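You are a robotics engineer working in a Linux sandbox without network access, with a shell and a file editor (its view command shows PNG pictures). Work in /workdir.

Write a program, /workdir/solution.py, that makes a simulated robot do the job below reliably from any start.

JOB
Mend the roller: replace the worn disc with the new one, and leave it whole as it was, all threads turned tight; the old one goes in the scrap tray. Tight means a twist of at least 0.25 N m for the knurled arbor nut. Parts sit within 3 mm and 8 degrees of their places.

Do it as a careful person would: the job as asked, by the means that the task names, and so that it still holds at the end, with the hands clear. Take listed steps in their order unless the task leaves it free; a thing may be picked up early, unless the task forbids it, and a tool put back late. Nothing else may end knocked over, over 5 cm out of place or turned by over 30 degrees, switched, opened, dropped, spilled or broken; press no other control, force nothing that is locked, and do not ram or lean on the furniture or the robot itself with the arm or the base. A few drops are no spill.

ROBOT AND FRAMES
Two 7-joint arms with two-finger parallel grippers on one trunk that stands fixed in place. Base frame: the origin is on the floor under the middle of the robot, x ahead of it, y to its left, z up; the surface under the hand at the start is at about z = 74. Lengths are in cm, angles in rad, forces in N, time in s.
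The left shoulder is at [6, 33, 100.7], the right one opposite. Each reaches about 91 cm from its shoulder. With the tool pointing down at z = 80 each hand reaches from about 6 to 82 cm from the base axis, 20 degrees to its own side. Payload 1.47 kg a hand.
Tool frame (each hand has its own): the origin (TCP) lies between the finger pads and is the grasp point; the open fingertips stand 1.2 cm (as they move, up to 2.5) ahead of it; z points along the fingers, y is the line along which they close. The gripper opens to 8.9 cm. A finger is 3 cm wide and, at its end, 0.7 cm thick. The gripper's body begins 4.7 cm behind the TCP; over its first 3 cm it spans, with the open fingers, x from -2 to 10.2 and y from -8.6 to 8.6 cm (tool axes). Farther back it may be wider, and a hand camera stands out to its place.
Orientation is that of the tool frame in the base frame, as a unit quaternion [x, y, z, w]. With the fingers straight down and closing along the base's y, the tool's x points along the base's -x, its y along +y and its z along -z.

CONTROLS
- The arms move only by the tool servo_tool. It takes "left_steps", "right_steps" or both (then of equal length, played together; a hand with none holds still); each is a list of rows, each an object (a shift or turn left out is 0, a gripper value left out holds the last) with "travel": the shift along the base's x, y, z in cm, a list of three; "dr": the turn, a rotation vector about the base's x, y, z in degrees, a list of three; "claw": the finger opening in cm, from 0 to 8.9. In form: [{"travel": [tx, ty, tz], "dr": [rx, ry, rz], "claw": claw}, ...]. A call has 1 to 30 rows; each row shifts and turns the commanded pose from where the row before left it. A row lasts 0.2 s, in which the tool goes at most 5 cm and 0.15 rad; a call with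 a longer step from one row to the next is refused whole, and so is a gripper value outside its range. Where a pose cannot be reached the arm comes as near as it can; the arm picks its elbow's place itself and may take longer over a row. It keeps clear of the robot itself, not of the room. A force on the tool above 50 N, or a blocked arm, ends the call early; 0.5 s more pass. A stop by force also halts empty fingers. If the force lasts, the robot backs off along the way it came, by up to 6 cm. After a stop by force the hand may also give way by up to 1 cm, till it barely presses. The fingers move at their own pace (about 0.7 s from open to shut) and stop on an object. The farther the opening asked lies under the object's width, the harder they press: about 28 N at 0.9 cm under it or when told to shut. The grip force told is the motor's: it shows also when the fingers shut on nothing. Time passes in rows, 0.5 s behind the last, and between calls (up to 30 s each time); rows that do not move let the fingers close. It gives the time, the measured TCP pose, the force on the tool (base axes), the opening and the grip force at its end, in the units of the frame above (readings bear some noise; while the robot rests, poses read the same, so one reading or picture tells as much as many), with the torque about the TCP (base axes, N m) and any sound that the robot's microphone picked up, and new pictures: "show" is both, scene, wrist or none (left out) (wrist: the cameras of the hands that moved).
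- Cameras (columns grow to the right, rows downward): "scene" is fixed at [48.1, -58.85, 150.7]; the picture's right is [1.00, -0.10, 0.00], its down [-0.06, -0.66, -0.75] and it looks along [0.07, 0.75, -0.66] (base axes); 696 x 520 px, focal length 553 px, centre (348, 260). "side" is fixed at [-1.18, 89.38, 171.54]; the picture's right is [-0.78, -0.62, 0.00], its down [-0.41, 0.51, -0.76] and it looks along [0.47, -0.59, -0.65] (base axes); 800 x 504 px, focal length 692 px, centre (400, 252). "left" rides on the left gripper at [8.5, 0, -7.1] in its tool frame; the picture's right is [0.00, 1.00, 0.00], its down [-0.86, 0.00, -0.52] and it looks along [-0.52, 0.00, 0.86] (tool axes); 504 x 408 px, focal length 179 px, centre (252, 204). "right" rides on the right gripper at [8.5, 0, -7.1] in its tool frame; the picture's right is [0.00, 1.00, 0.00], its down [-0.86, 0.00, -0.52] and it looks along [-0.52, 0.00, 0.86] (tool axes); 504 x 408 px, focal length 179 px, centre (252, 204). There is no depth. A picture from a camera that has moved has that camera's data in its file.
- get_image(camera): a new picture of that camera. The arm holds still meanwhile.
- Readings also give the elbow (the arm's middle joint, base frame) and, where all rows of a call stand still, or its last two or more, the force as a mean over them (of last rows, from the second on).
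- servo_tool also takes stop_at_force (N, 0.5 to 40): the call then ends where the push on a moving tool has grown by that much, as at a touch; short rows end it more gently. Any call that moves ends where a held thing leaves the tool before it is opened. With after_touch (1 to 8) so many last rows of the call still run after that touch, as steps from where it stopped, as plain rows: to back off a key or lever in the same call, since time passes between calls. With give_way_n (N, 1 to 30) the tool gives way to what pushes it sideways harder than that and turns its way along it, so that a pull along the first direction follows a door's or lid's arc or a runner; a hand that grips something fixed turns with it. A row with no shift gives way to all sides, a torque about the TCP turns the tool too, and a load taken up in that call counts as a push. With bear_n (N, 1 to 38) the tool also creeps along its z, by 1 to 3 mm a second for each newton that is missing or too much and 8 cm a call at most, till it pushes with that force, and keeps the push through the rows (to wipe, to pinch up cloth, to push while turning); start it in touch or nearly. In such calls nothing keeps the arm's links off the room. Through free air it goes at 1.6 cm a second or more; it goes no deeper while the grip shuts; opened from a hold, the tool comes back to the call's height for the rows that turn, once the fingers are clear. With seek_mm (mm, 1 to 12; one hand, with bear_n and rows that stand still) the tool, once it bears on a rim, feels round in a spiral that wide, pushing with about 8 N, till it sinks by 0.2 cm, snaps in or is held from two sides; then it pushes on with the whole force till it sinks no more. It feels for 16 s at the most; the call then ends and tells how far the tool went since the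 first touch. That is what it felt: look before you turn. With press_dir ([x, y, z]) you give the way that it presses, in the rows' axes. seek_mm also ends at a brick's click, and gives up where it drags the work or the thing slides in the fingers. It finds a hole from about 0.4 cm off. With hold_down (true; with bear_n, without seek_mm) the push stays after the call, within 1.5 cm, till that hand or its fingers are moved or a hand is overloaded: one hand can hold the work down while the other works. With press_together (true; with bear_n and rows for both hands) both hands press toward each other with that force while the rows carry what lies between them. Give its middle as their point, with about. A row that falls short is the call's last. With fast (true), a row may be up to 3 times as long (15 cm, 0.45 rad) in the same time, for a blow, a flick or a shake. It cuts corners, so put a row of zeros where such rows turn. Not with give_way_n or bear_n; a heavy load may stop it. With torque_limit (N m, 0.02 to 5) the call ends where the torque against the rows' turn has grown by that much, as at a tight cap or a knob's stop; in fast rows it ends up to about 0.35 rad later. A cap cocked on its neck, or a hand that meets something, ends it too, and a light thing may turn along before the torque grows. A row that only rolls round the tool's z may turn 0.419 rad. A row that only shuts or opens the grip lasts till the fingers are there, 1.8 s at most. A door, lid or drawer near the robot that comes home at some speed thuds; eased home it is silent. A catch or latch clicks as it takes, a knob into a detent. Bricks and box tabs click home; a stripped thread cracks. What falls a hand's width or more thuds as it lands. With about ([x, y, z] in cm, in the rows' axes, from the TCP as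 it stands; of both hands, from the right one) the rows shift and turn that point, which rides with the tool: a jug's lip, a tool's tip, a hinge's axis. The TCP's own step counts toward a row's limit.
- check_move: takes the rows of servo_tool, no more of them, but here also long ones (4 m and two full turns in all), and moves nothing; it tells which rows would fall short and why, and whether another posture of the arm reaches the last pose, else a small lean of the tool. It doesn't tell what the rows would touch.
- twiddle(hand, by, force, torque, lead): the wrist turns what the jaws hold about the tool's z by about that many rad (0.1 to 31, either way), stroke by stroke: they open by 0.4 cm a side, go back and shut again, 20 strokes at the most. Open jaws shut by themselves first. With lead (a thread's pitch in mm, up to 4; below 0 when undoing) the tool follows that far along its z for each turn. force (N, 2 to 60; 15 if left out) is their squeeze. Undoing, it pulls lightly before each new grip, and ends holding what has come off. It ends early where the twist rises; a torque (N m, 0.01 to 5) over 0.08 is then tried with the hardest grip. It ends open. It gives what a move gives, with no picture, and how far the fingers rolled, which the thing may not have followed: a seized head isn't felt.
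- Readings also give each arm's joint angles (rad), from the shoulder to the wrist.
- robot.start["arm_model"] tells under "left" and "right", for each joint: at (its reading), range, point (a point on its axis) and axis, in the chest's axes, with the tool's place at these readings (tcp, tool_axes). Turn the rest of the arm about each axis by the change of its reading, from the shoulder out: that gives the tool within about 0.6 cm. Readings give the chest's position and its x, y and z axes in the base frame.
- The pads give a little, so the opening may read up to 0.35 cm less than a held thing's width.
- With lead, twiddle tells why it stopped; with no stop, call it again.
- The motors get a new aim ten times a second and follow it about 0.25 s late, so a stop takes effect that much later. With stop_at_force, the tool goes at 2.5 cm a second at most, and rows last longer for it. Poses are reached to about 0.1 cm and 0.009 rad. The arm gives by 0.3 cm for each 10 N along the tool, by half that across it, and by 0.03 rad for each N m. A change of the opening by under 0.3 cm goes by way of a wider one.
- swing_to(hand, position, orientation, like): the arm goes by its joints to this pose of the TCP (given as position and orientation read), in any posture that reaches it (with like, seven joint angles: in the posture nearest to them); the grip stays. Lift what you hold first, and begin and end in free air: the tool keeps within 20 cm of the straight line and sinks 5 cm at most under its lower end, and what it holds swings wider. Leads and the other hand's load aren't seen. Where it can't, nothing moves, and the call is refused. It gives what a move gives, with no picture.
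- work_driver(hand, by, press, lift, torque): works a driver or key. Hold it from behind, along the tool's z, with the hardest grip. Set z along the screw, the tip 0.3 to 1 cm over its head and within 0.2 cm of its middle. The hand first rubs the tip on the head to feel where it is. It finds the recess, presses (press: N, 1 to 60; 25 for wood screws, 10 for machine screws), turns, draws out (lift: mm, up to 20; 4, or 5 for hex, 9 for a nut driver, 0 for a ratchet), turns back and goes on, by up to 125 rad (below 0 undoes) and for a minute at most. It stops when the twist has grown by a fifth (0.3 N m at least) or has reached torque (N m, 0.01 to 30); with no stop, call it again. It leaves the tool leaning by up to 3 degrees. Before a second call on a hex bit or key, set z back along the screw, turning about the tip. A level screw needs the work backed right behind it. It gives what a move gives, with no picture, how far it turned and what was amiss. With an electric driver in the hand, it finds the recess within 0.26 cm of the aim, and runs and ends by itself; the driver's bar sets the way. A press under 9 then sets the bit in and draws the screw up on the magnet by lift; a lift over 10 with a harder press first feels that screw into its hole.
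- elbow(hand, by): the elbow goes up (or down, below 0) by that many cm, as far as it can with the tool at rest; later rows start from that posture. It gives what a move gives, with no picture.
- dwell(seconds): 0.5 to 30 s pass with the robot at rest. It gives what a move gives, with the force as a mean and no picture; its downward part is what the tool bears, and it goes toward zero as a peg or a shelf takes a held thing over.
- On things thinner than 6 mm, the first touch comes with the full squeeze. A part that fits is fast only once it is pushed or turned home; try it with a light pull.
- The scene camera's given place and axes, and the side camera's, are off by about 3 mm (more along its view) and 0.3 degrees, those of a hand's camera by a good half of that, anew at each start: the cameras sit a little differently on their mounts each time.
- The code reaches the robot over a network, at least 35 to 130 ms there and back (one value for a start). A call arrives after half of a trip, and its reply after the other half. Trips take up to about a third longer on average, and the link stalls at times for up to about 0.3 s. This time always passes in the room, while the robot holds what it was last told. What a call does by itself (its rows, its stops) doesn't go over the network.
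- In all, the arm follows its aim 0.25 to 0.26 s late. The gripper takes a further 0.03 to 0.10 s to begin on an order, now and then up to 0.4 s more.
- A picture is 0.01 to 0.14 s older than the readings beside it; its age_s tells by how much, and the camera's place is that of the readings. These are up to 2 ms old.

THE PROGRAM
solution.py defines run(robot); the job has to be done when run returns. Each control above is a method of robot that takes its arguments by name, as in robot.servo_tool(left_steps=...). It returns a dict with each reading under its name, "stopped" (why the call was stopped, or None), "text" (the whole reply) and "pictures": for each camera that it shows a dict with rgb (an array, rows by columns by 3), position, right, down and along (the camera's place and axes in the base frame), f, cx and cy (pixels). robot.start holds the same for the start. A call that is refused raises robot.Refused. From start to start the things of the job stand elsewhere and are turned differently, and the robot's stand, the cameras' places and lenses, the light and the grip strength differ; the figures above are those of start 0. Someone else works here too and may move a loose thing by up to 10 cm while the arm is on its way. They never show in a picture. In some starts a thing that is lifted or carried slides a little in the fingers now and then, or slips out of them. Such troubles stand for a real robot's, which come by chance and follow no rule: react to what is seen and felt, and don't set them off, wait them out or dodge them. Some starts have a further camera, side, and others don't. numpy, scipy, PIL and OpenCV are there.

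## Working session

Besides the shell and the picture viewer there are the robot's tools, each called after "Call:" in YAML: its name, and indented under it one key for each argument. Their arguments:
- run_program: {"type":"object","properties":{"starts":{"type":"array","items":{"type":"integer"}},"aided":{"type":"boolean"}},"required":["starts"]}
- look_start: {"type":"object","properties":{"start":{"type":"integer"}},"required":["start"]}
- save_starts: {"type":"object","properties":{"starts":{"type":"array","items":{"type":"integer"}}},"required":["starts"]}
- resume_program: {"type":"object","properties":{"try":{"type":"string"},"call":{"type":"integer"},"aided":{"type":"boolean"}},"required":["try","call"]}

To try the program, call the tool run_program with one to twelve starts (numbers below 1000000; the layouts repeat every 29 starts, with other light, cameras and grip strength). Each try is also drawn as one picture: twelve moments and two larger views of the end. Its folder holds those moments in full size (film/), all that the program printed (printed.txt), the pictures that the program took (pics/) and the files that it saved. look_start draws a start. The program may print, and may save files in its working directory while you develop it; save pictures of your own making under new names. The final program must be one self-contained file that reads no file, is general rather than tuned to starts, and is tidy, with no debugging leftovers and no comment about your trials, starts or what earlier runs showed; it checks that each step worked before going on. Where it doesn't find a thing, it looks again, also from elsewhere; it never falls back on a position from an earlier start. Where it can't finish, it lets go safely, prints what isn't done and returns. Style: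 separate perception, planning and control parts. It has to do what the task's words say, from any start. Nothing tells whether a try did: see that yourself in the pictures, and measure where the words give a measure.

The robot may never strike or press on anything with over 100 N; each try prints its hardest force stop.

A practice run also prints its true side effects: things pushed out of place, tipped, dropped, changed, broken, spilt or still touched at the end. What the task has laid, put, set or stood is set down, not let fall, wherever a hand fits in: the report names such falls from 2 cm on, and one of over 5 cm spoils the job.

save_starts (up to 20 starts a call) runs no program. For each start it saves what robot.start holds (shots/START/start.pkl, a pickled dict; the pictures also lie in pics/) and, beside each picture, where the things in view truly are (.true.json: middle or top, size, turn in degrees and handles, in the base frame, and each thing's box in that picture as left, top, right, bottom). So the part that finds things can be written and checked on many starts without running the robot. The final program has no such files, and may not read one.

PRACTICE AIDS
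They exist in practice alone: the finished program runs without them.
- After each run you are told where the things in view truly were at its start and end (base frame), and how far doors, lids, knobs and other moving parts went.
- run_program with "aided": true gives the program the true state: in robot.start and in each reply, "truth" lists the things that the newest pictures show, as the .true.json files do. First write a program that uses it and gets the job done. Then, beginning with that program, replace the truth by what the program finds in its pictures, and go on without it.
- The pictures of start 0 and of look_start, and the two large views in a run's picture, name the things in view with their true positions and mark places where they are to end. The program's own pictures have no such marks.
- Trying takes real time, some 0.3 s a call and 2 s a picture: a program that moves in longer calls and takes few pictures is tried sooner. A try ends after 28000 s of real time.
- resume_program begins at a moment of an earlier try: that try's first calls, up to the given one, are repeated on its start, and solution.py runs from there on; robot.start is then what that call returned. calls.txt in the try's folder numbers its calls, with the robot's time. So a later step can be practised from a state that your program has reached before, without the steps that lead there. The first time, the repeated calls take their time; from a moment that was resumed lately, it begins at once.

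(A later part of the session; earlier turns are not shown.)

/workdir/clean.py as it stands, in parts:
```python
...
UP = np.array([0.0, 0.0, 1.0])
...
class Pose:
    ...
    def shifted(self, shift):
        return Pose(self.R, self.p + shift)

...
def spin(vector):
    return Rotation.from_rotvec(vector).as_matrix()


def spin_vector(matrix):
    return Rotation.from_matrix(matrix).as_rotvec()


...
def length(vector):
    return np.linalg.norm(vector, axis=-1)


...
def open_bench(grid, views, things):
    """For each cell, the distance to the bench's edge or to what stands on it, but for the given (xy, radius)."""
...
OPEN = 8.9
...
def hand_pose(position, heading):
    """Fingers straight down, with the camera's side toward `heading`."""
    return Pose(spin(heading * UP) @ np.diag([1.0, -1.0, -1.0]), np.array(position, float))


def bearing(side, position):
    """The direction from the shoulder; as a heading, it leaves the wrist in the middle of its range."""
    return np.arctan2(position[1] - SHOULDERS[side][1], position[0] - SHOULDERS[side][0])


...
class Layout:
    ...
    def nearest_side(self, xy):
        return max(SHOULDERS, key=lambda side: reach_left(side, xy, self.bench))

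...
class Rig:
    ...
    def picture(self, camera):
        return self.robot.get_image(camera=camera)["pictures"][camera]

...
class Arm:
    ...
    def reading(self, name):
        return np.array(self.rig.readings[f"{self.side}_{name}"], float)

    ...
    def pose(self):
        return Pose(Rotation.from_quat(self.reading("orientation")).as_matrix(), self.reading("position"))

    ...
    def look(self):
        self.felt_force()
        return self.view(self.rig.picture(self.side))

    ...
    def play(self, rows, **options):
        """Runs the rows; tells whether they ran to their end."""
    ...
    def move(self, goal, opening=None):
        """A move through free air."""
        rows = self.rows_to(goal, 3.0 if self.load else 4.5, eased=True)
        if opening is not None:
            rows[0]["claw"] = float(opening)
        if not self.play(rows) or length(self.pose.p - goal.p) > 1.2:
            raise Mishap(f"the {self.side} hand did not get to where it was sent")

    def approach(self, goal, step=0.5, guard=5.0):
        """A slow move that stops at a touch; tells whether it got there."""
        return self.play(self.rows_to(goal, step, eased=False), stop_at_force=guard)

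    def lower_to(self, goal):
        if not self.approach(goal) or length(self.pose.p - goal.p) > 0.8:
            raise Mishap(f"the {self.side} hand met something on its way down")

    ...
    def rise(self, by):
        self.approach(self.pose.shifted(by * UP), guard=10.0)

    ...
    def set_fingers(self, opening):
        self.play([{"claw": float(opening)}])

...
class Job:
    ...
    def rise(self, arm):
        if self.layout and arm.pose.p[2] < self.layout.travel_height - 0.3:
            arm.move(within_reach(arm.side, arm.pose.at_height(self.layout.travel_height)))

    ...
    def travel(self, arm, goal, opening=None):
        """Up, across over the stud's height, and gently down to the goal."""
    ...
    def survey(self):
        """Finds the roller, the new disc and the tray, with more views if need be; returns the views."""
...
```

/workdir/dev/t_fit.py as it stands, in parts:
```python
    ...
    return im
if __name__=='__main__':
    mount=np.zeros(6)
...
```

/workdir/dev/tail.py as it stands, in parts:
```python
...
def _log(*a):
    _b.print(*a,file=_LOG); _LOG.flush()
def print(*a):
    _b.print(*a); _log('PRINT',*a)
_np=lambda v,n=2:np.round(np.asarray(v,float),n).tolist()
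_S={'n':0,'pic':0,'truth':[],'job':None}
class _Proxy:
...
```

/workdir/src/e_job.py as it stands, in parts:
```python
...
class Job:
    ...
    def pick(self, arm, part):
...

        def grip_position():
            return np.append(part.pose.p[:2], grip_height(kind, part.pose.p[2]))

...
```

```bash
cd /workdir; cat > dev/pm.py <<'EOF'
"""pm.py out.png zoom cols  run/pNNN[:x,y,z,half] ...  -- montage of saved pictures, optional crop round a world point"""
import sys,pickle,cv2,numpy as np
def load(p):
    d=pickle.load(open(p+'.pkl','rb')); d['picture']['rgb']=cv2.imdecode(d['picture']['rgb'],1); return d
if __name__=='__main__':
    out,size,cols=sys.argv[1],int(sys.argv[2]),int(sys.argv[3]); tiles=[]
    for a in sys.argv[4:]:
        p,_,c=a.partition(':'); d=load(p); pic=d['picture']; im=pic['rgb'][:,:,::-1].copy()
        if c:
            x,y,z,h=map(float,c.split(',')); v=np.array([x,y,z])-pic['position']
            dep=v@pic['along']; u=pic['cx']+pic['f']*(v@pic['right'])/dep; w=pic['cy']+pic['f']*(v@pic['down'])/dep; r=pic['f']*h/dep
            s=size/(2*r); M=np.array([[s,0,-s*(u-r)],[0,s,-s*(w-r)]]); im=cv2.warpAffine(im,M,(size,size),flags=cv2.INTER_CUBIC)
        else:
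            s=size/im.shape[1]; im=cv2.resize(im,None,fx=s,fy=s,interpolation=cv2.INTER_CUBIC); im=np.pad(im,((0,size-im.shape[0]),(0,0),(0,0)))
        cv2.putText(im,p.split('_')[-1],(3,14),0,0.45,(0,255,255),1); tiles.append(im)
    while len(tiles)%cols: tiles.append(tiles[0]*0)
    cv2.imwrite(out,np.vstack([np.hstack(tiles[i:i+cols]) for i in range(0,len(tiles),cols)]))
EOF
R=runs/015_start8; ls $R/*.pkl | tr '\n' ' ' | sed "s#$R/##g"; python3 dev/pm.py pics/nut8.png 330 4 $R/p295:45.5,0.6,75,4 $R/p298:45.5,0.6,75,4 $R/p301:45.5,0.6,75,4 $R/p306:42.7,8,75,4 $R/p311:42.7,8,75,4 $R/p314:42.7,8,75,4 $R/p317:42.7,8,75,4 $R/p320:42.7,8,75,4 $R/p325:51.5,-17,96.5,4 $R/p333:51.5,-17,94.5,4 $R/p349:51.5,-17,92,4 runs/015_start13/p051:54.2,25,75,4
```

```text
p005.pkl p014.pkl p017.pkl p021.pkl p024.pkl p043.pkl p059.pkl p072.pkl p079.pkl p098.pkl p111.pkl p120.pkl p125.pkl p128.pkl p129.pkl p130.pkl p141.pkl p147.pkl p150.pkl p153.pkl p156.pkl p160.pkl p178.pkl p181.pkl p184.pkl p189.pkl p194.pkl p211.pkl p214.pkl p217.pkl p220.pkl p224.pkl p240.pkl p243.pkl p246.pkl p249.pkl p255.pkl p260.pkl p263.pkl p266.pkl p269.pkl p274.pkl p290.pkl p293.pkl p296.pkl p301.pkl p306.pkl p311.pkl p314.pkl p317.pkl p320.pkl p325.pkl p333.pkl p349.pkl p355.pkl p359.pkl p363.pkl p366.pkl p372.pkl p376.pkl p380.pkl p383.pkl p386.pkl p389.pkl p392.pkl p395.pkl p398.pkl p403.pkl p407.pkl p411.pkl p414.pkl p417.pkl p420.pkl p423.pkl p428.pkl p432.pkl p436.pkl p439.pkl p442.pkl p445.pkl p448.pkl p451.pkl p454.pkl p457.pkl p462.pkl p466.pkl p470.pkl p473.pkl p476.pkl p479.pkl p482.pkl p485.pkl p488.pkl p491.pkl p496.pkl Traceback (most recent call last):
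  File "/workdir/dev/pm.py", line 8, in <module>
    p,_,c=a.partition(':'); d=load(p); pic=d['picture']; im=pic['rgb'][:,:,::-1].copy()
                              ~~~~^^^
  File "/workdir/dev/pm.py", line 4, in load
    d=pickle.load(open(p+'.pkl','rb')); d['picture']['rgb']=cv2.imdecode(d['picture']['rgb'],1); return d
                  ~~~~^^^^^^^^^^^^^^^
FileNotFoundError: [Errno 2] No such file or directory: 'runs/015_start8/p295.pkl'
```

```bash
cd /workdir; R=runs/015_start8; python3 dev/pm.py pics/nut8.png 330 4 $R/p290:45.5,0.6,75,4 $R/p293:45.5,0.6,75,4 $R/p301:45.5,0.6,75,4 $R/p306:42.7,8,75,4 $R/p311:42.7,8,75,4 $R/p314:42.7,8,75,4 $R/p317:42.7,8,75,4 $R/p320:42.7,8,75,4 $R/p325:51.5,-17,96.5,4 $R/p333:51.5,-17,94.5,4 $R/p349:51.5,-17,92,4 runs/015_start13/p051:54.2,25,75,4
```

```text
(no output)
```

View /workdir/pics/nut8.png

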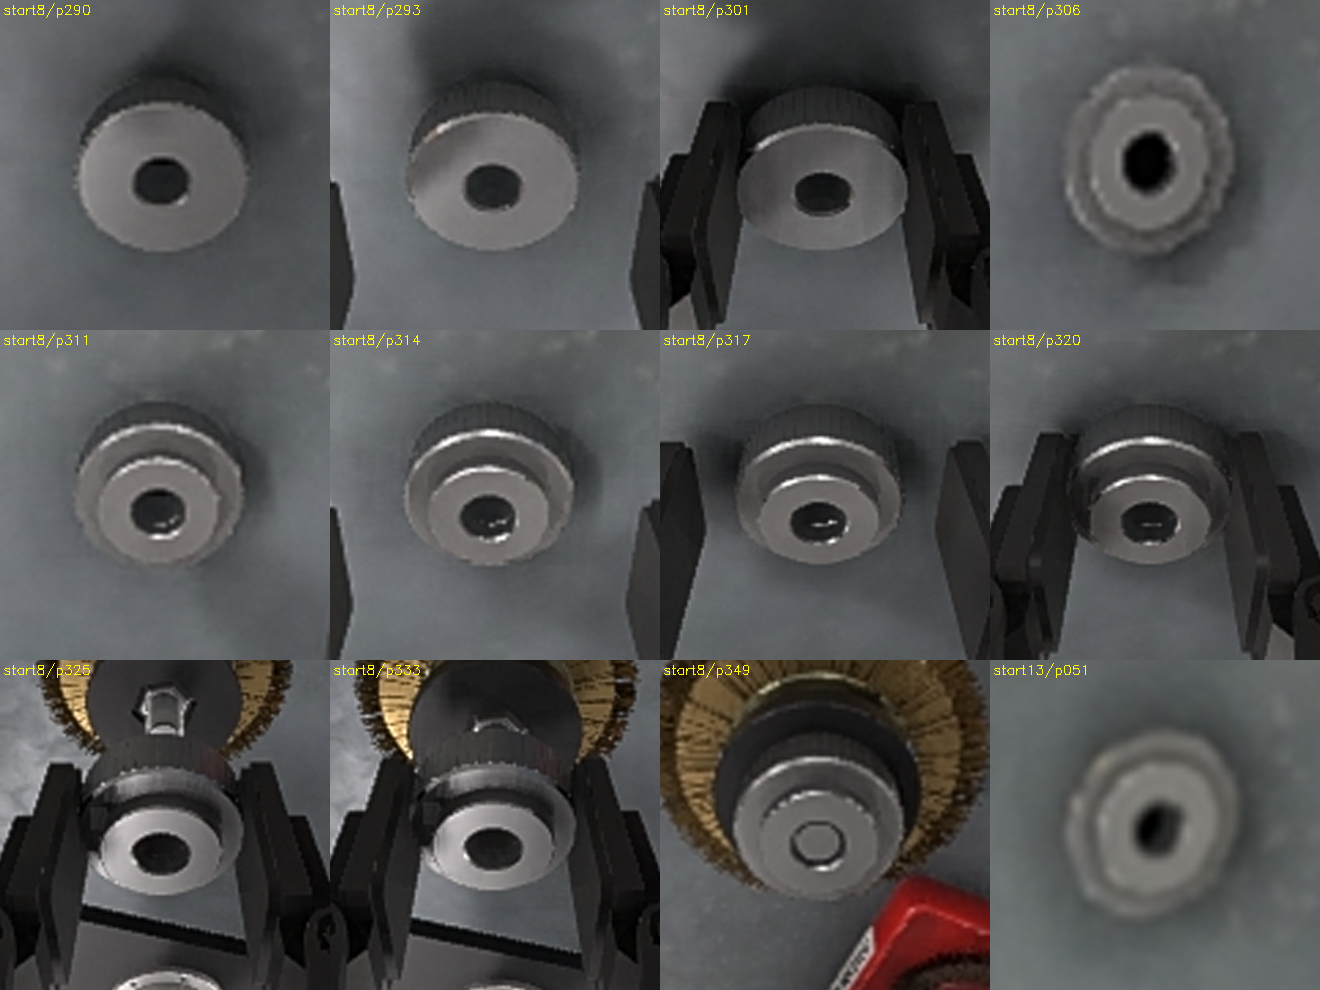

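```bash
cd /workdir; L=runs/015_start11/log.txt; for k in 1 2 3 4 ; do n=$(grep -n "PRINT" $L | sed -n ${k}p | cut -d: -f1); echo ....; sed -n "$((n-3)),$((n+(k==4?30:9)))p" $L | grep -v " image \| dwell " | cut -c1-190; done; for s in 10 12; do L=runs/015_start$s/log.txt; n=$(grep -n "PRINT" $L | sed -n 1p | cut -d: -f1); echo ....$s; sed -n "$((n-3)),$((n+8))p" $L | grep -v " image \| dwell " | cut -c1-190; done
```

```text
....
#73 t338 l 2r [0.0, 0.0, 1.82] g- -> p[51.58, 12.9, 98.95] h-23.9 lean[-0.2, 0.4] F[-0.3, 0.2, -2.2] gap3.97 q7 0.0  
#74 t341 l 10r [-8.56, -16.42, -0.01] g- -> p[42.96, -3.36, 98.97] h-44.3 lean[-0.4, 0.3] F[-0.2, -0.1, -1.8] gap3.97 q7 0.0  
#75 t346 l 30r [0.05, -0.15, -14.57] g5.0 -> p[42.83, -3.51, 88.99] h-44.7 lean[-0.1, 0.7] F[0.9, -0.7, -0.4] gap0.00 q7 0.0 STOP stopped in row 22 (left hand): the held thing left the tool;
PRINT Trying again: the disc slipped out of the fingers.
>> search disc
#76 t347 l 4r [0.0, 0.0, 9.95] g- -> p[42.55, -3.38, 99.0] h-44.7 lean[-0.1, 0.7] F[-0.5, 0.3, -0.8] gap0.00 q7 0.0  
#77 t351 l 17r [0.27, -0.11, -0.06] claw 8.9 g- -> p[43.02, -3.62, 98.91] h41.2 lean[-0.0, 0.1] F[-0.3, -0.9, 0.1] gap8.87 q7 1.5  
     find disc r35.0 () {} -> NONE  TRUE [38.2, 0.3, 76.2] yaw 2 tilt 180
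     find disc r35.0 () {} -> NONE  TRUE [38.2, 0.3, 76.2] yaw 2 tilt 180
#80 t361 l 30r [-0.2, 0.12, 0.02] claw 8.9 g- -> p[42.88, -3.44, 98.97] h-126.8 lean[0.1, 0.1] F[-0.1, -0.1, -0.5] gap8.87 q7 -1.4  
#81 t362 l 3r [-0.0, 0.0, 0.0] g- -> p[42.88, -3.45, 98.97] h-130.7 lean[0.1, 0.0] F[-0.2, 0.4, -0.2] gap8.87 q7 -1.5  
....
#105 t411 l 30r [0.11, 0.17, -15.0] g5.0 -> p[35.9, 18.64, 83.83] h-109.7 lean[0.2, 0.5] F[0.3, 1.1, -0.5] gap3.95 q7 -1.4  
#106 t412 l 2r [0.01, 0.01, -1.0] g5.0 -> p[35.93, 18.55, 82.97] h-109.7 lean[0.2, 0.5] F[-0.2, -0.4, -0.8] gap3.95 q7 -1.4  
#107 t414 l 12r [0.07, -0.11, -5.66] g4.0 -> p[36.0, 18.51, 78.51] h-109.7 lean[-0.2, 0.9] F[0.1, 0.0, 0.1] gap0.01 q7 -1.4 STOP stopped in row 11 (left hand): the held thing left the tool; 
PRINT Trying again: the spacer slipped out of the fingers.
>> search spacer
#108 t416 l 7r [0.0, 0.0, 20.43] g- -> p[35.91, 18.61, 99.08] h-109.7 lean[-0.1, 0.9] F[0.1, 0.0, 0.2] gap0.01 q7 -1.4  
#109 t423 l 30r [0.09, -0.03, -0.13] claw 8.9 g- -> p[36.1, 18.43, 98.94] h58.2 lean[0.3, -0.1] F[0.2, 0.4, -0.6] gap8.88 q7 1.3  
#110 t424 l 2r [0.0, -0.0, -0.0] g- -> p[36.19, 18.51, 98.9] h60.3 lean[0.3, -0.1] F[-0.8, -0.2, 0.2] gap8.88 q7 1.3  
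     find spacer r35.0 () {} -> [35.84, 19.72, 74.93] turn -28.4 tilt [-0.0, -0.0] sup 0.83  TRUE [35.9, 19.9, 75.0] yaw -27 tilt 0
#113 t430 l 16r [15.21, -5.49, 0.05] claw 5.4 g- -> p[51.28, 13.03, 98.92] h-23.7 lean[-0.1, 0.0] F[0.4, -0.6, 0.4] gap5.38 q7 0.0  
#114 t434 l 16r [0.12, -0.02, -7.68] g5.0 -> p[51.37, 13.04, 91.16] h-23.5 lean[-0.1, -0.1] F[0.3, 0.8, 0.7] gap5.38 q7 0.1  
....
     find spacer r1.5 () {'height_sd': 0.4, 'tilt_sd': 0.1, 'coloured': False} -> [51.27, 12.99, 95.96] turn 2.2 tilt [1.4, -1.0] sup 0.74  TRUE [51.6, 12.9, 96.4] yaw 1 tilt 0
     held [-0.04, 0.0, 1.76] -> ([-0.18, -0.01, 2.22], '[51.27, 12.99, 95.96] turn 2.2 tilt [1.4, -1.0]')
PRINT Trying again: the spacer does not sit well in the fingers.
>> put_on spacer
>> put_down left [50.5, 30.5] 73.94
#197 t569 l 2r [0.0, 0.0, 0.77] g- -> p[51.5, 12.89, 98.9] h-21.1 lean[-0.5, 0.2] F[-0.1, 0.3, 0.7] gap3.96 q7 0.1  
#198 t572 l 9r [-0.94, 17.6, 0.04] g- -> p[50.67, 30.61, 98.88] h-3.2 lean[-0.8, 0.0] F[0.5, 0.0, -0.1] gap3.96 q7 -0.0  
#199 t578 l 30r [-0.11, -0.11, -14.94] g5.0 -> p[50.61, 30.64, 84.03] h-3.3 lean[-0.6, 0.4] F[0.1, 1.0, 0.1] gap3.96 q7 0.0  
#200 t579 l 2r [-0.01, -0.01, -1.0] g5.0 -> p[50.61, 30.64, 82.96] h-3.3 lean[-0.4, 0.4] F[0.0, -0.4, 0.5] gap3.96 q7 0.0  
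#201 t582 l 12r [-0.05, -0.15, -5.66] g4.0 -> p[50.64, 30.48, 77.3] h-3.3 lean[-1.2, 0.4] F[0.9, -0.6, 0.1] gap3.96 q7 0.1  
#202 t584 l 16r [-0.08, 0.01, -1.6] g4.0 -> p[50.57, 30.56, 77.18] h-3.3 lean[-1.1, 0.4] F[0.1, -0.2, 0.7] gap3.96 q7 0.1 STOP stopped in row 4 (left hand): the force on the tool changed by 
#203 t584 l 1r [0.0, 0.0, 0.0] claw 5.4 g- -> p[50.57, 30.57, 77.17] h-3.3 lean[-1.1, 0.4] F[0.0, 0.7, 0.5] gap5.35 q7 0.1  
....
     find disc r2.5 () {} -> [38.13, 0.4, 76.13] turn 2.0 tilt [-0.1, -0.0] sup 0.52  TRUE [38.2, 0.3, 76.2] yaw 2 tilt 180
#248 t663 l 4r [0.16, -0.03, -1.78] g5.0 -> p[38.12, 0.37, 78.3] h-45.5 lean[-0.1, 0.0] F[-0.2, 0.2, 1.6] gap5.96 q7 0.2 STOP stopped in row 4 (left hand): the force on the tool changed by a
PRINT Trying again: the left hand met something on its way down.
>> put_on disc
>> pick left disc
#249 t665 l 7r [0.0, 0.0, 20.64] g- -> p[38.08, 0.47, 98.72] h-45.5 lean[-0.1, 0.0] F[0.5, -0.2, -0.2] gap5.96 q7 -0.0  
#250 t666 l 3r [0.05, -0.07, 0.22] claw 6.0 g- -> p[38.17, 0.32, 99.09] h-33.2 lean[-0.1, 0.0] F[-0.6, 0.6, 0.4] gap5.96 q7 0.2  
#251 t673 l 30r [-0.04, 0.07, -14.68] g5.0 -> p[38.21, 0.25, 84.48] h-33.4 lean[-0.2, 0.1] F[-0.4, -0.3, -0.5] gap5.96 q7 0.3  
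#252 t674 l 3r [-0.0, 0.01, -1.47] g5.0 -> p[38.11, 0.27, 83.02] h-33.4 lean[-0.2, 0.1] F[0.2, -0.7, 0.4] gap5.96 q7 0.3  
     find disc r2.5 () {} -> [38.11, 0.33, 76.13] turn 2.9 tilt [-0.0, 0.0] sup 0.53 
#255 t677 l 7r [-0.02, 0.06, -3.48] g5.0 -> p[38.26, 0.32, 79.4] h-33.4 lean[-0.2, 0.1] F[-0.3, 0.2, -0.2] gap5.96 q7 0.4  
     find disc r2.5 () {} -> [38.13, 0.3, 76.11] turn 2.3 tilt [-0.0, 0.2] sup 0.52 
#258 t680 l 4r [-0.12, -0.01, -1.63] g5.0 -> p[38.01, 0.19, 78.34] h-33.5 lean[0.5, -0.0] F[-0.8, -0.7, 1.2] gap5.96 q7 0.4 STOP stopped in row 4 (left hand): the force on the tool changed b
PRINT Trying again: the left hand met something on its way down.
>> put_on disc
>> pick left disc
#259 t682 l 7r [0.0, 0.0, 20.6] g- -> p[38.16, 0.28, 99.01] h-33.5 lean[0.6, -0.1] F[0.8, -0.3, 0.0] gap5.96 q7 0.2  
#260 t686 l 16r [-0.03, 0.02, -0.07] claw 6.0 g- -> p[38.13, 0.41, 98.83] h-117.5 lean[0.2, 0.4] F[0.0, 1.2, 0.2] gap5.96 q7 -1.3  
#261 t693 l 30r [0.0, -0.11, -14.89] g5.0 -> p[38.12, 0.49, 83.76] h-117.5 lean[-0.3, 0.1] F[-0.5, -0.8, -0.2] gap5.96 q7 -1.2  
#262 t694 l 2r [0.0, -0.01, -0.99] g5.0 -> p[38.11, 0.39, 82.72] h-117.6 lean[-0.3, 0.1] F[0.6, 0.3, 0.5] gap5.96 q7 -1.2  
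     find disc r2.5 () {} -> NONE  TRUE [38.3, 0.2, 76.2] yaw 2 tilt 180
     find disc r2.5 () {} -> NONE  TRUE [38.3, 0.2, 76.2] yaw 2 tilt 180
     find disc r13.0 () {} -> NONE  TRUE [38.3, 0.2, 76.2] yaw 2 tilt 180
     find disc r13.0 () {} -> NONE  TRUE [38.3, 0.2, 76.2] yaw 2 tilt 180
PRINT Trying again: the disc is not where it was.
>> put_on disc
>> search disc
....10
>> put_down left [45.5, 55.0] 73.94
#93 t384 l 2r [0.0, 0.0, 3.06] g- -> p[56.44, 28.01, 98.96] h-5.5 lean[0.2, 0.1] F[-0.4, -0.4, -0.1] gap3.96 q7 -0.0  
#94 t388 l 15r [-10.95, 26.97, -0.02] g- -> p[45.37, 55.13, 98.99] h28.8 lean[0.7, 0.4] F[0.3, -0.1, -0.3] gap0.00 q7 0.0  heard: thud
PRINT Trying again: the spacer slipped out of the fingers.
>> search spacer
#95 t391 l 17r [0.02, 0.02, -0.05] claw 8.9 g- -> p[45.57, 55.02, 99.01] h115.6 lean[0.1, 0.1] F[-0.3, -0.1, -0.2] gap8.89 q7 1.5  
     find spacer r35.0 () {} -> [45.75, 54.8, 74.95] turn -22.2 tilt [-0.0, 0.0] sup 0.89  TRUE [45.9, 54.7, 75.0] yaw -24 tilt 0
#98 t399 l 23r [10.88, -27.0, -0.07] claw 5.4 g- -> p[56.36, 28.02, 99.02] h-5.8 lean[-0.1, 0.2] F[0.3, 0.0, 0.1] gap5.38 q7 -0.0  
#99 t403 l 16r [0.09, 0.01, -7.78] g5.0 -> p[56.56, 28.06, 91.18] h-5.7 lean[0.2, -0.2] F[-0.6, 0.4, 0.0] gap5.38 q7 -0.0  
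....12
>> thread_on spacer
#220 t614 l 12r [0.0, 0.0, 22.25] g- -> p[56.05, 27.66, 98.9] h17.9 lean[0.0, 0.0] F[0.6, 0.2, -0.4] gap4.01 q7 0.4  
#221 t617 l 13r [10.36, -19.53, 0.04] g- -> p[65.19, 10.07, 98.89] h-39.4 lean[0.1, -0.4] F[-0.4, -0.2, 0.0] gap0.01 q7 -0.3 STOP stopped in row 12 (left hand): the held thing left the tool;
PRINT Trying again: the spacer slipped out of the fingers.
>> put_on spacer
>> search spacer
#222 t622 l 20r [0.11, -0.09, 0.05] claw 8.9 g- -> p[65.18, 9.99, 98.86] h65.1 lean[0.0, 0.0] F[-0.8, 0.3, -0.3] gap8.88 q7 1.5  
     find spacer r35.0 () {} -> [61.02, 18.36, 74.95] turn -19.5 tilt [0.0, -0.0] sup 0.84  TRUE [61.0, 18.3, 75.0] yaw -21 tilt 0
>> pick left spacer
#225 t627 l 10r [-4.19, 8.34, 0.05] claw 6.0 g- -> p[61.08, 18.37, 98.97] h116.6 lean[-0.2, -0.1] F[-0.6, 0.0, 1.2] gap5.99 q7 2.2  
```

```bash
cd /workdir; R=runs/015_start11; ls $R/*.pkl | tr '\n' ' ' | sed "s#$R/##g"; echo; python3 - <<'EOF'
import pickle,json,glob
d=pickle.load(open('/workdir/runs/015_start11/p079.pkl','rb'))
for t in d['truth']: print(t)
seen=set()
for f in sorted(glob.glob('/workdir/runs/015_start11/p*.pkl')):
    for t in pickle.load(open(f,'rb'))['truth']:
        if t['name'] not in seen: seen.add(t['name']); print(t['name'],t.get('size'))
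EOF
python3 dev/pm.py pics/disc11.png 400 3 $R/p079 $R/p079:38.2,0.3,75,8 $R/p244:38.2,0.3,75,8 $R/p247:38.2,0.3,75,8 $R/p254:38.2,0.3,75,8 $R/p264:38.2,0.3,75,8
```

```text
p005.pkl p014.pkl p017.pkl p021.pkl p024.pkl p034.pkl p051.pkl p064.pkl p072.pkl p079.pkl p083.pkl p086.pkl p089.pkl p092.pkl p102.pkl p112.pkl p116.pkl p125.pkl p130.pkl p133.pkl p141.pkl p147.pkl p150.pkl p153.pkl p158.pkl p162.pkl p182.pkl p185.pkl p188.pkl p191.pkl p196.pkl p210.pkl p213.pkl p216.pkl p221.pkl p226.pkl p244.pkl p247.pkl p254.pkl p257.pkl p264.pkl p268.pkl p272.pkl p275.pkl p278.pkl p283.pkl p286.pkl p293.pkl p298.pkl p302.pkl p307.pkl p311.pkl p315.pkl p318.pkl p321.pkl p324.pkl p327.pkl p330.pkl p333.pkl p338.pkl p341.pkl p348.pkl p351.pkl 
{'name': 'disc', 'centre': [51.5, 13.0, 79.3], 'size': [10.0, 10.0, 2.2], 'yaw': -90.0, 'tilt': 0, 'foot_top_z': [78.2, 80.4]}
{'name': 'disc', 'centre': [51.5, 13.0, 82.5], 'size': [10.0, 10.0, 2.2], 'yaw': -90.0, 'tilt': 0, 'foot_top_z': [81.4, 83.6]}
{'name': 'disc', 'centre': [56.4, 36.0, 75.1], 'size': [10.0, 10.0, 2.2], 'yaw': 40.0, 'tilt': 0, 'foot_top_z': [74.0, 76.2]}
{'name': 'disc', 'centre': [38.2, 0.3, 75.1], 'size': [10.0, 10.0, 2.2], 'yaw': -148.0, 'tilt': 180, 'foot_top_z': [74.0, 76.2]}
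{'name': 'roller flange', 'centre': [33.6, 8.4, 74.5], 'size': [5.4, 5.4, 1.0], 'yaw': -121.0, 'tilt': 0, 'foot_top_z': [74.0, 75.0]}
{'name': 'knurled arbor nut', 'centre': [40.3, 27.7, 75.0], 'size': [4.0, 3.8, 2.0], 'yaw': 123.0, 'tilt': 0, 'foot_top_z': [74.0, 76.0]}
{'name': 'worn disc', 'centre': [51.5, 13.0, 85.7], 'size': [10.0, 10.0, 2.2], 'yaw': -90.0, 'tilt': 0, 'foot_top_z': [84.6, 86.8]}
{'name': 'scrap', 'top': [62.1, -7.4, 74.4], 'size': [15.2, 15.2], 'yaw': -88.0}
{'name': 'scrap tray', 'centre': [62.1, -7.4, 75.7], 'size': [16.0, 16.0, 3.5], 'yaw': -88.0, 'tilt': 0, 'foot_top_z': [74.0, 77.5]}
disc [10.0, 10.0, 2.2]
roller flange [5.4, 5.4, 1.0]
knurled arbor nut [4.0, 3.8, 2.0]
worn disc [10.0, 10.0, 2.2]
scrap [15.2, 15.2]
scrap tray [16.0, 16.0, 3.5]
leaflet [42.0, 19.3, 26.5]
spacer [4.0, 4.0, 1.0]
```

View /workdir/pics/disc11.png

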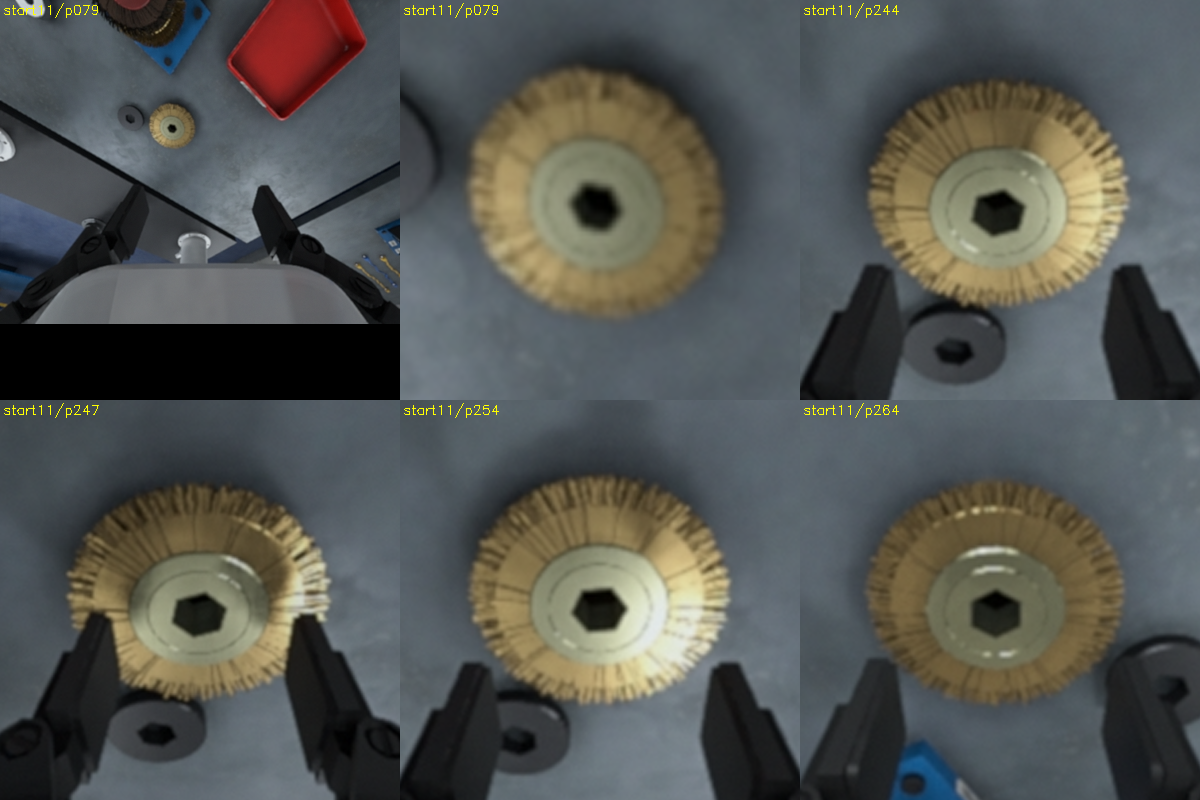

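```bash
cd /workdir; mkdir -p exp; cat > exp/chord.py <<'EOF'

def tilt_to(arm, goal, step=3.0):
    start = arm.pose; v = spin_vector(goal.R @ start.R.T)
    n = int(np.ceil(1.5*max(length(v)/0.14, length(goal.p-start.p)/step, 1)))
    sh = np.linspace(0,1,n+1); sh = sh*sh*(3-2*sh)
    return arm.play([{"travel": ((goal.p-start.p)*d).tolist(), "dr": np.degrees(v*d).tolist()} for d in np.diff(sh)])
def show(job, name):
    job.rig.picture('scene')
    _log('   ##', name, [(t['name'], t['centre'], t['yaw'], t['tilt']) for t in _S['truth'] if t['name']=='disc' and length(np.array(t['centre'][:2])-job.layout.arbor[:2])>2])
    for a in job.arms.values(): _log('      ', a.side, _np(a.pose.p), 'z', _np(a.pose.R[:,2]), 'x', _np(a.pose.R[:,0]), 'q', _np(a.reading('joint angles')), 'elbow', _np(a.reading('elbow')), 'gap', a.gap, a.reading('gripper_force'), 'T', a.reading('ft_torque'))
def _exp(robot):
    job = Job(robot); views = job.survey(); lay = job.layout
    known = [(lay.arbor[:2], 11), (lay.parts[0].pose.p[:2], 7), (lay.tray.p[:2], 14.0)]
    lay.open_map = open_bench(lay.grid, views, known)
    t = [t for t in robot.start['truth'] if t['name']=='disc' and t['centre'][2]<76][0]
    c = np.array(t['centre']); A = job.arms[lay.nearest_side(c)]; B, = [a for a in job.arms.values() if a is not A]
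    h = bearing(A.side, c); X = spin(h*UP)[:,0]
    hand = hand_pose([*(c-5.0*X)[:2], 74.15+1.35], h)
    job.travel(A, hand.shifted(6*UP), OPEN); A.look(); A.lower_to(hand); A.look(); show(job,'down')
    A.approach(hand.shifted(1.9*X), step=0.1, guard=4.0); A.look(); show(job,'pushed')
    A.set_fingers(0.0); A.look(); show(job,'shut')
    A.rise(3.0); A.look(); show(job,'lifted')
    if A.gap < 6: return
    sgn = {'left':1.0,'right':-1.0}
    M = np.array([max(lay.arbor[0]-20,33.0), np.clip(lay.arbor[1],-10,10), 94.0])
    def facing(side):
        return spin(-sgn[side]*np.pi/2*np.array([1.0,0,0])) @ hand_pose(M, -np.pi/2 if side=='left' else 0.0).R
    RA, RB = facing(A.side), facing(B.side)
    centre = np.array([3.8,0,0.75])
    pa = M - RA @ centre
    job.travel(A, hand_pose([pa[0], pa[1]+sgn[A.side]*10, 99], -np.pi/2 if A.side=='left' else 0.0)); show(job,'staged')
    tilt_to(A, Pose(RA, pa)); A.look(); show(job,'tilted')
    B.move(hand_pose([M[0], M[1]+sgn[B.side]*22, 99], -np.pi/2 if B.side=='left' else 0.0), OPEN)
    tilt_to(B, Pose(RB, M+[0,sgn[B.side]*12,0])); B.look(); show(job,'b tilted')
    B.approach(Pose(RB, M+[0,sgn[B.side]*5,0])); B.look(); show(job,'b near')
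def run(robot):
    _S['truth']=robot.start.get('truth')
    try: _exp(_Proxy(robot))
    except Exception: _log(_tb.format_exc())
EOF
cat clean.py dev/tail.py exp/chord.py > solution.py
```

```text
(no output)
```

Call:
run_program:
  starts: [2,9,14]
  aided: true

```text
start 2: the program ran to its end; ended at 45 s after 24 calls; force stops 0; side effects: none; picture: runs/016_start2/film.png
truly, at the start (base frame, cm): disc middle [61.5, 13.0, 79.3], turned -90.0 degrees; disc middle [61.5, 13.0, 82.5], turned -90.0 degrees; disc middle [62.3, 31.9, 75.1], turned -65.0 degrees; disc middle [61.5, 13.0, 88.9], turned -90.0 degrees; roller flange middle [61.5, 13.0, 90.5], turned -90.0 degrees; knurled arbor nut middle [61.5, 13.0, 92.0], turned -90.0 degrees; worn disc middle [61.5, 13.0, 85.7], turned -90.0 degrees; scrap top [61.5, -5.3, 74.4], turned -85.0 degrees; scrap tray middle [61.5, -5.3, 75.7], turned -85.0 degrees
truly, at the end (base frame, cm): disc middle [61.5, 13.0, 79.3], turned -90.0 degrees; disc middle [61.5, 13.0, 82.5], turned -90.0 degrees; disc middle [66.1, 32.1, 75.1], turned -82.0 degrees; disc middle [61.5, 13.0, 88.9], turned -90.0 degrees; roller flange middle [61.5, 13.0, 90.5], turned -90.0 degrees; knurled arbor nut middle [61.5, 13.0, 92.0], turned -90.0 degrees; worn disc middle [61.5, 13.0, 85.7], turned -90.0 degrees; scrap top [61.5, -5.3, 74.4], turned -85.0 degrees; leaflet middle [88.4, 29.6, 87.3], turned -77.0 degrees; scrap tray middle [61.5, -5.3, 75.7], turned -85.0 degrees

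start 9: the program ran to its end; ended at 47 s after 24 calls; force stops 0; side effects: none; picture: runs/016_start9/film.png
truly, at the start (base frame, cm): disc middle [51.5, -17.0, 79.3], turned -90.0 degrees; disc middle [51.5, -17.0, 82.5], turned -90.0 degrees; disc middle [42.3, -0.7, 75.1], turned -116.0 degrees; disc middle [51.5, -17.0, 88.9], turned -90.0 degrees; roller flange middle [51.5, -17.0, 90.5], turned -90.0 degrees; knurled arbor nut middle [51.5, -17.0, 92.0], turned -90.0 degrees; worn disc middle [51.5, -17.0, 85.7], turned -90.0 degrees; scrap top [42.1, -38.7, 74.4], turned -89.0 degrees; scrap tray middle [42.1, -38.7, 75.7], turned -89.0 degrees
truly, at the end (base frame, cm): disc middle [51.5, -17.0, 79.3], turned -90.0 degrees; disc middle [51.5, -17.0, 82.5], turned -90.0 degrees; disc middle [44.9, 1.9, 75.1], turned -119.0 degrees; disc middle [51.5, -17.0, 88.9], turned -90.0 degrees; roller flange middle [51.5, -17.0, 90.5], turned -90.0 degrees; knurled arbor nut middle [51.5, -17.0, 92.0], turned -90.0 degrees; worn disc middle [51.5, -17.0, 85.7], turned -90.0 degrees; scrap top [42.1, -38.7, 74.4], turned -89.0 degrees; scrap tray middle [42.1, -38.7, 75.7], turned -89.0 degrees; leaflet middle [79.9, -1.2, 87.3], turned -82.0 degrees

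start 14: the program ran to its end; ended at 67 s after 41 calls; force stops 0; side effects: br disc is still touched; picture: runs/016_start14/film.png
truly, at the start (base frame, cm): disc middle [51.5, -27.0, 79.3], turned -90.0 degrees; disc middle [51.5, -27.0, 82.5], turned -90.0 degrees; disc middle [51.2, -1.8, 75.1], turned -178.0 degrees; disc middle [51.5, -27.0, 88.9], turned -90.0 degrees; roller flange middle [51.5, -27.0, 90.5], turned -90.0 degrees; knurled arbor nut middle [51.5, -27.0, 92.0], turned -90.0 degrees; worn disc middle [51.5, -27.0, 85.7], turned -90.0 degrees; scrap top [47.6, -47.6, 74.4], turned -110.0 degrees; scrap tray middle [47.6, -47.6, 75.7], turned -110.0 degrees
truly, at the end (base frame, cm): disc middle [51.5, -27.0, 79.3], turned -90.0 degrees; disc middle [51.5, -27.0, 82.5], turned -90.0 degrees; disc middle [32.9, -10.1, 94.0], turned -180.0 degrees; disc middle [51.5, -27.0, 88.9], turned -90.0 degrees; roller flange middle [51.5, -27.0, 90.5], turned -90.0 degrees; knurled arbor nut middle [51.5, -27.0, 92.0], turned -90.0 degrees; worn disc middle [51.5, -27.0, 85.7], turned -90.0 degrees; scrap top [47.6, -47.6, 74.4], turned -110.0 degrees; leaflet middle [76.3, -7.9, 87.3], turned -103.0 degrees
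```

```bash
cd /workdir; for s in 2 9 14; do echo == $s; grep -v " image \| dwell " runs/016_start$s/log.txt | sed -n '6,60p' | grep -v "^       right.*gap 8.8\|^       right.*gap 8.9\|^       left.*gap 8.8[5-9] 0\|^       left.*gap 8.9.* 0\." | cut -c1-215; done
```

```text
== 2
#3 t17 l 30r [23.01, 11.11, -19.24] claw 8.9 g- -> p[56.4, 31.57, 99.71] h-7.9 lean[-0.3, 0.1] F[0.0, 0.3, -0.7] gap8.87 q7 -0.2  
#4 t19 l 4r [0.92, 0.44, -0.77] g- -> p[57.32, 32.0, 98.93] h-0.9 lean[-0.1, 0.1] F[-0.2, -0.5, -0.2] gap8.87 q7 -0.1  
#5 t25 l 30r [-0.02, -0.0, -14.94] g5.0 -> p[57.28, 32.07, 83.96] h-1.5 lean[-0.1, 0.1] F[0.1, 0.1, 0.5] gap8.87 q7 -0.2  
#6 t27 l 5r [-0.0, -0.0, -2.49] g5.0 -> p[57.22, 32.03, 81.45] h-1.5 lean[0.0, 0.1] F[0.6, 0.5, -0.3] gap8.87 q7 -0.2  
#9 t31 l 12r [0.1, -0.02, -5.92] g5.0 -> p[57.36, 32.1, 75.55] h-1.0 lean[-0.1, 0.1] F[1.0, 0.4, 0.4] gap8.87 q7 -0.3  
   ## down [('disc', [62.3, 31.9, 75.1], -65.0, 0)]
#13 t37 l 19r [1.84, -0.12, -0.09] g4.0 -> p[59.31, 31.85, 75.54] h-0.9 lean[0.2, -0.5] F[-0.9, 0.8, 1.2] gap8.87 q7 -0.3  
   ## pushed [('disc', [62.9, 31.7, 75.1], -68.0, 0)]
#17 t41 l 1r [0.0, 0.0, 0.0] claw 0.0 g- -> p[59.62, 31.9, 76.44] h-0.9 lean[0.1, -0.2] F[-2.7, 2.3, 15.4] gap0.00 q7 -0.3  
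   ## shut [('disc', [66.1, 32.1, 75.1], -82.0, 0)]
       left [59.62, 31.9, 76.44] z [0.0, -0.0, -1.0] x [1.0, -0.02, 0.0] q [0.46, 0.58, -0.47, 1.96, 0.4, 0.7, -0.27] elbow [24.82, 26.47, 122.76] gap 0.0 20.9 T [ 0.03  0.25 -0.03]
#21 t44 l 6r [0.0, 0.0, 3.0] g10.0 -> p[59.27, 31.8, 76.45] h-1.0 lean[-0.0, -0.2] F[-1.8, -0.4, 2.5] gap0.00 q7 -0.3 STOP stopped in row 4 (left hand): the held thing left the tool; the commanded p 
   ## lifted [('disc', [66.1, 32.1, 75.1], -82.0, 0)]
       left [59.27, 31.81, 76.46] z [-0.0, -0.0, -1.0] x [1.0, -0.02, 0.0] q [0.47, 0.57, -0.47, 1.97, 0.4, 0.7, -0.27] elbow [24.56, 26.13, 122.77] gap 0.0 21.1 T [0.02 0.01 0.03]
== 9
#3 t17 r 30r [2.93, 29.3, -13.86] claw 8.9 g- -> p[37.79, -11.24, 102.46] h-2.2 lean[-0.0, -0.1] F[1.3, -1.2, -0.6] gap8.88 q7 0.4  
#4 t20 r 12r [0.72, 7.25, -3.43] g- -> p[38.52, -4.04, 99.02] h41.6 lean[-0.1, -0.1] F[-0.2, 0.4, 0.3] gap8.88 q7 -0.1  
#5 t27 r 30r [0.04, 0.01, -14.6] g5.0 -> p[38.51, -4.0, 84.25] h41.6 lean[-0.1, -0.1] F[0.0, -0.1, 1.0] gap8.88 q7 0.1  
#6 t29 r 6r [0.01, 0.0, -2.92] g5.0 -> p[38.66, -4.08, 81.33] h41.6 lean[-0.1, -0.1] F[0.6, -0.9, 0.2] gap8.88 q7 0.2  
#9 t33 r 12r [-0.09, 0.07, -5.85] g5.0 -> p[38.44, -3.95, 75.47] h41.6 lean[-0.1, -0.1] F[-0.1, 0.0, -0.2] gap8.88 q7 0.3  
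   ## down [('disc', [42.3, -0.7, 75.1], -116.0, 0)]
#13 t39 r 20r [1.54, 1.2, 0.01] g4.0 -> p[40.03, -2.75, 75.44] h41.6 lean[0.0, 0.3] F[-0.3, 0.1, 0.4] gap8.88 q7 0.3  
   ## pushed [('disc', [42.7, -0.4, 75.1], -117.0, 0)]
#17 t42 r 1r [0.0, 0.0, 0.0] claw 0.0 g- -> p[40.18, -2.41, 76.45] h41.8 lean[0.3, 0.2] F[-7.5, -5.5, 40.1] gap3.53 q7 0.3  
   ## shut [('disc', [44.9, 1.9, 75.1], -119.0, 0)]
       right [40.16, -2.4, 76.53] z [0.0, 0.0, -1.0] x [0.74, 0.67, 0.0] q [0.11, 0.39, 0.6, 2.28, -0.42, 0.57, 0.3] elbow [20.92, -28.28, 126.26] gap 0.0 16.7 T [-0.02  0.04  0.  ]
#21 t45 r 6r [0.0, 0.0, 3.0] g10.0 -> p[40.17, -2.4, 76.53] h41.9 lean[0.2, 0.2] F[0.2, -0.4, -0.5] gap0.00 q7 0.3 STOP stopped in row 1 (right hand): the held thing left the tool; the commanded  
   ## lifted [('disc', [44.9, 1.9, 75.1], -119.0, 0)]
       right [40.17, -2.4, 76.53] z [0.0, 0.0, -1.0] x [0.74, 0.67, 0.0] q [0.11, 0.39, 0.6, 2.28, -0.42, 0.57, 0.3] elbow [20.92, -28.28, 126.26] gap 0.0 17.1 T [ 0.01 -0.02 -0.03]
== 14
#3 t17 r 30r [2.83, 37.07, -15.75] claw 8.9 g- -> p[46.51, -12.46, 102.39] h-3.2 lean[0.1, 0.2] F[-0.9, 0.2, -0.6] gap8.86 q7 0.4  
#4 t20 r 11r [0.61, 7.99, -3.4] g- -> p[47.14, -4.57, 98.99] h34.7 lean[0.0, 0.0] F[-0.5, 0.7, -0.1] gap8.86 q7 0.1  
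#5 t26 r 30r [-0.05, -0.06, -14.99] g5.0 -> p[47.09, -4.59, 83.97] h34.7 lean[-0.1, 0.1] F[-0.2, -0.2, 0.5] gap8.86 q7 0.3  
#6 t28 r 5r [-0.01, -0.01, -2.5] g5.0 -> p[47.1, -4.65, 81.4] h34.7 lean[-0.1, -0.0] F[-0.9, 0.3, -0.1] gap8.86 q7 0.4  
#9 t32 r 12r [-0.02, 0.02, -5.94] g5.0 -> p[47.14, -4.65, 75.57] h34.7 lean[0.0, 0.0] F[-0.1, 0.3, 0.7] gap8.86 q7 0.5  
   ## down [('disc', [51.2, -1.8, 75.1], -178.0, 0)]
#13 t38 r 20r [1.56, 1.09, -0.05] g4.0 -> p[48.73, -3.57, 75.64] h34.7 lean[-0.1, -0.0] F[0.5, 0.0, 0.0] gap8.86 q7 0.4  
   ## pushed [('disc', [51.7, -1.6, 75.1], -180.0, 0)]
#17 t40 r 1r [0.0, 0.0, 0.0] claw 0.0 g- -> p[48.75, -3.58, 75.67] h34.7 lean[0.0, 0.0] F[1.4, -0.1, -0.1] gap8.86 q7 0.4  
   ## shut [('disc', [51.7, -1.6, 75.1], -180.0, 0)]
#21 t43 r 6r [0.0, 0.0, 3.0] g10.0 -> p[48.69, -3.72, 78.57] h34.7 lean[-0.2, -0.1] F[-0.1, -0.3, -2.8] gap8.86 q7 0.4  
   ## lifted [('disc', [51.7, -1.7, 78.1], -180.0, 0)]
#25 t46 r 7r [0.0, 0.0, 20.38] g- -> p[48.6, -3.48, 99.02] h34.8 lean[-0.2, -0.2] F[0.5, -0.3, -2.8] gap8.86 q7 0.2  
#26 t49 r 9r [-19.4, -17.27, -0.02] g- -> p[29.24, -20.95, 98.91] h-0.1 lean[0.3, 0.3] F[0.1, -0.1, -1.3] gap8.86 q7 -0.0  
   ## staged [('disc', [32.9, -21.0, 98.4], 146.0, 0)]
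#28 t53 r 17r [-0.04, 10.2, -4.91] g- -> p[29.28, -10.73, 94.02] h-0.2 lean[0.2, 57.3] F[1.1, 0.0, -2.2] gap8.86 q7 -1.2  
   ## tilted [('disc', [32.9, -10.2, 93.9], -180.0, 90)]
#32 t58 l 20r [2.98, -25.97, -13.0] claw 8.9 g- -> p[32.93, 11.98, 99.13] h-89.8 lean[0.2, 0.5] F[0.2, -0.2, -0.3] gap8.86 q7 -0.9  
#33 t62 l 17r [0.07, -9.98, -5.13] g- -> p[33.11, 2.07, 93.9] h89.9 lean[-0.1, -57.3] F[0.0, -0.5, -0.2] gap8.86 q7 -2.8  
   ## b tilted [('disc', [32.9, -10.2, 93.9], -180.0, 90)]
#37 t66 l 30r [-0.05, -4.74, 0.07] g5.0 -> p[33.22, 1.59, 93.83] h109.1 lean[35.4, -45.0] F[-0.7, 0.2, -0.5] gap8.86 q7 -3.1  left hand out of reach, approached as far as the arm can: row 6 (row 6: joint 5, 7 at its
#38 t66 l 15r [-0.02, -2.37, 0.04] g5.0 -> p[33.31, 1.61, 93.87] h109.3 lean[35.8, -44.7] F[0.2, -0.9, 0.2] gap8.86 q7 -3.1  left hand out of reach, approached as far as the arm can: row 1 (row 1: joint 5, 7 at its 
   ## b near [('disc', [32.9, -10.1, 94.0], -180.0, 90)]
```

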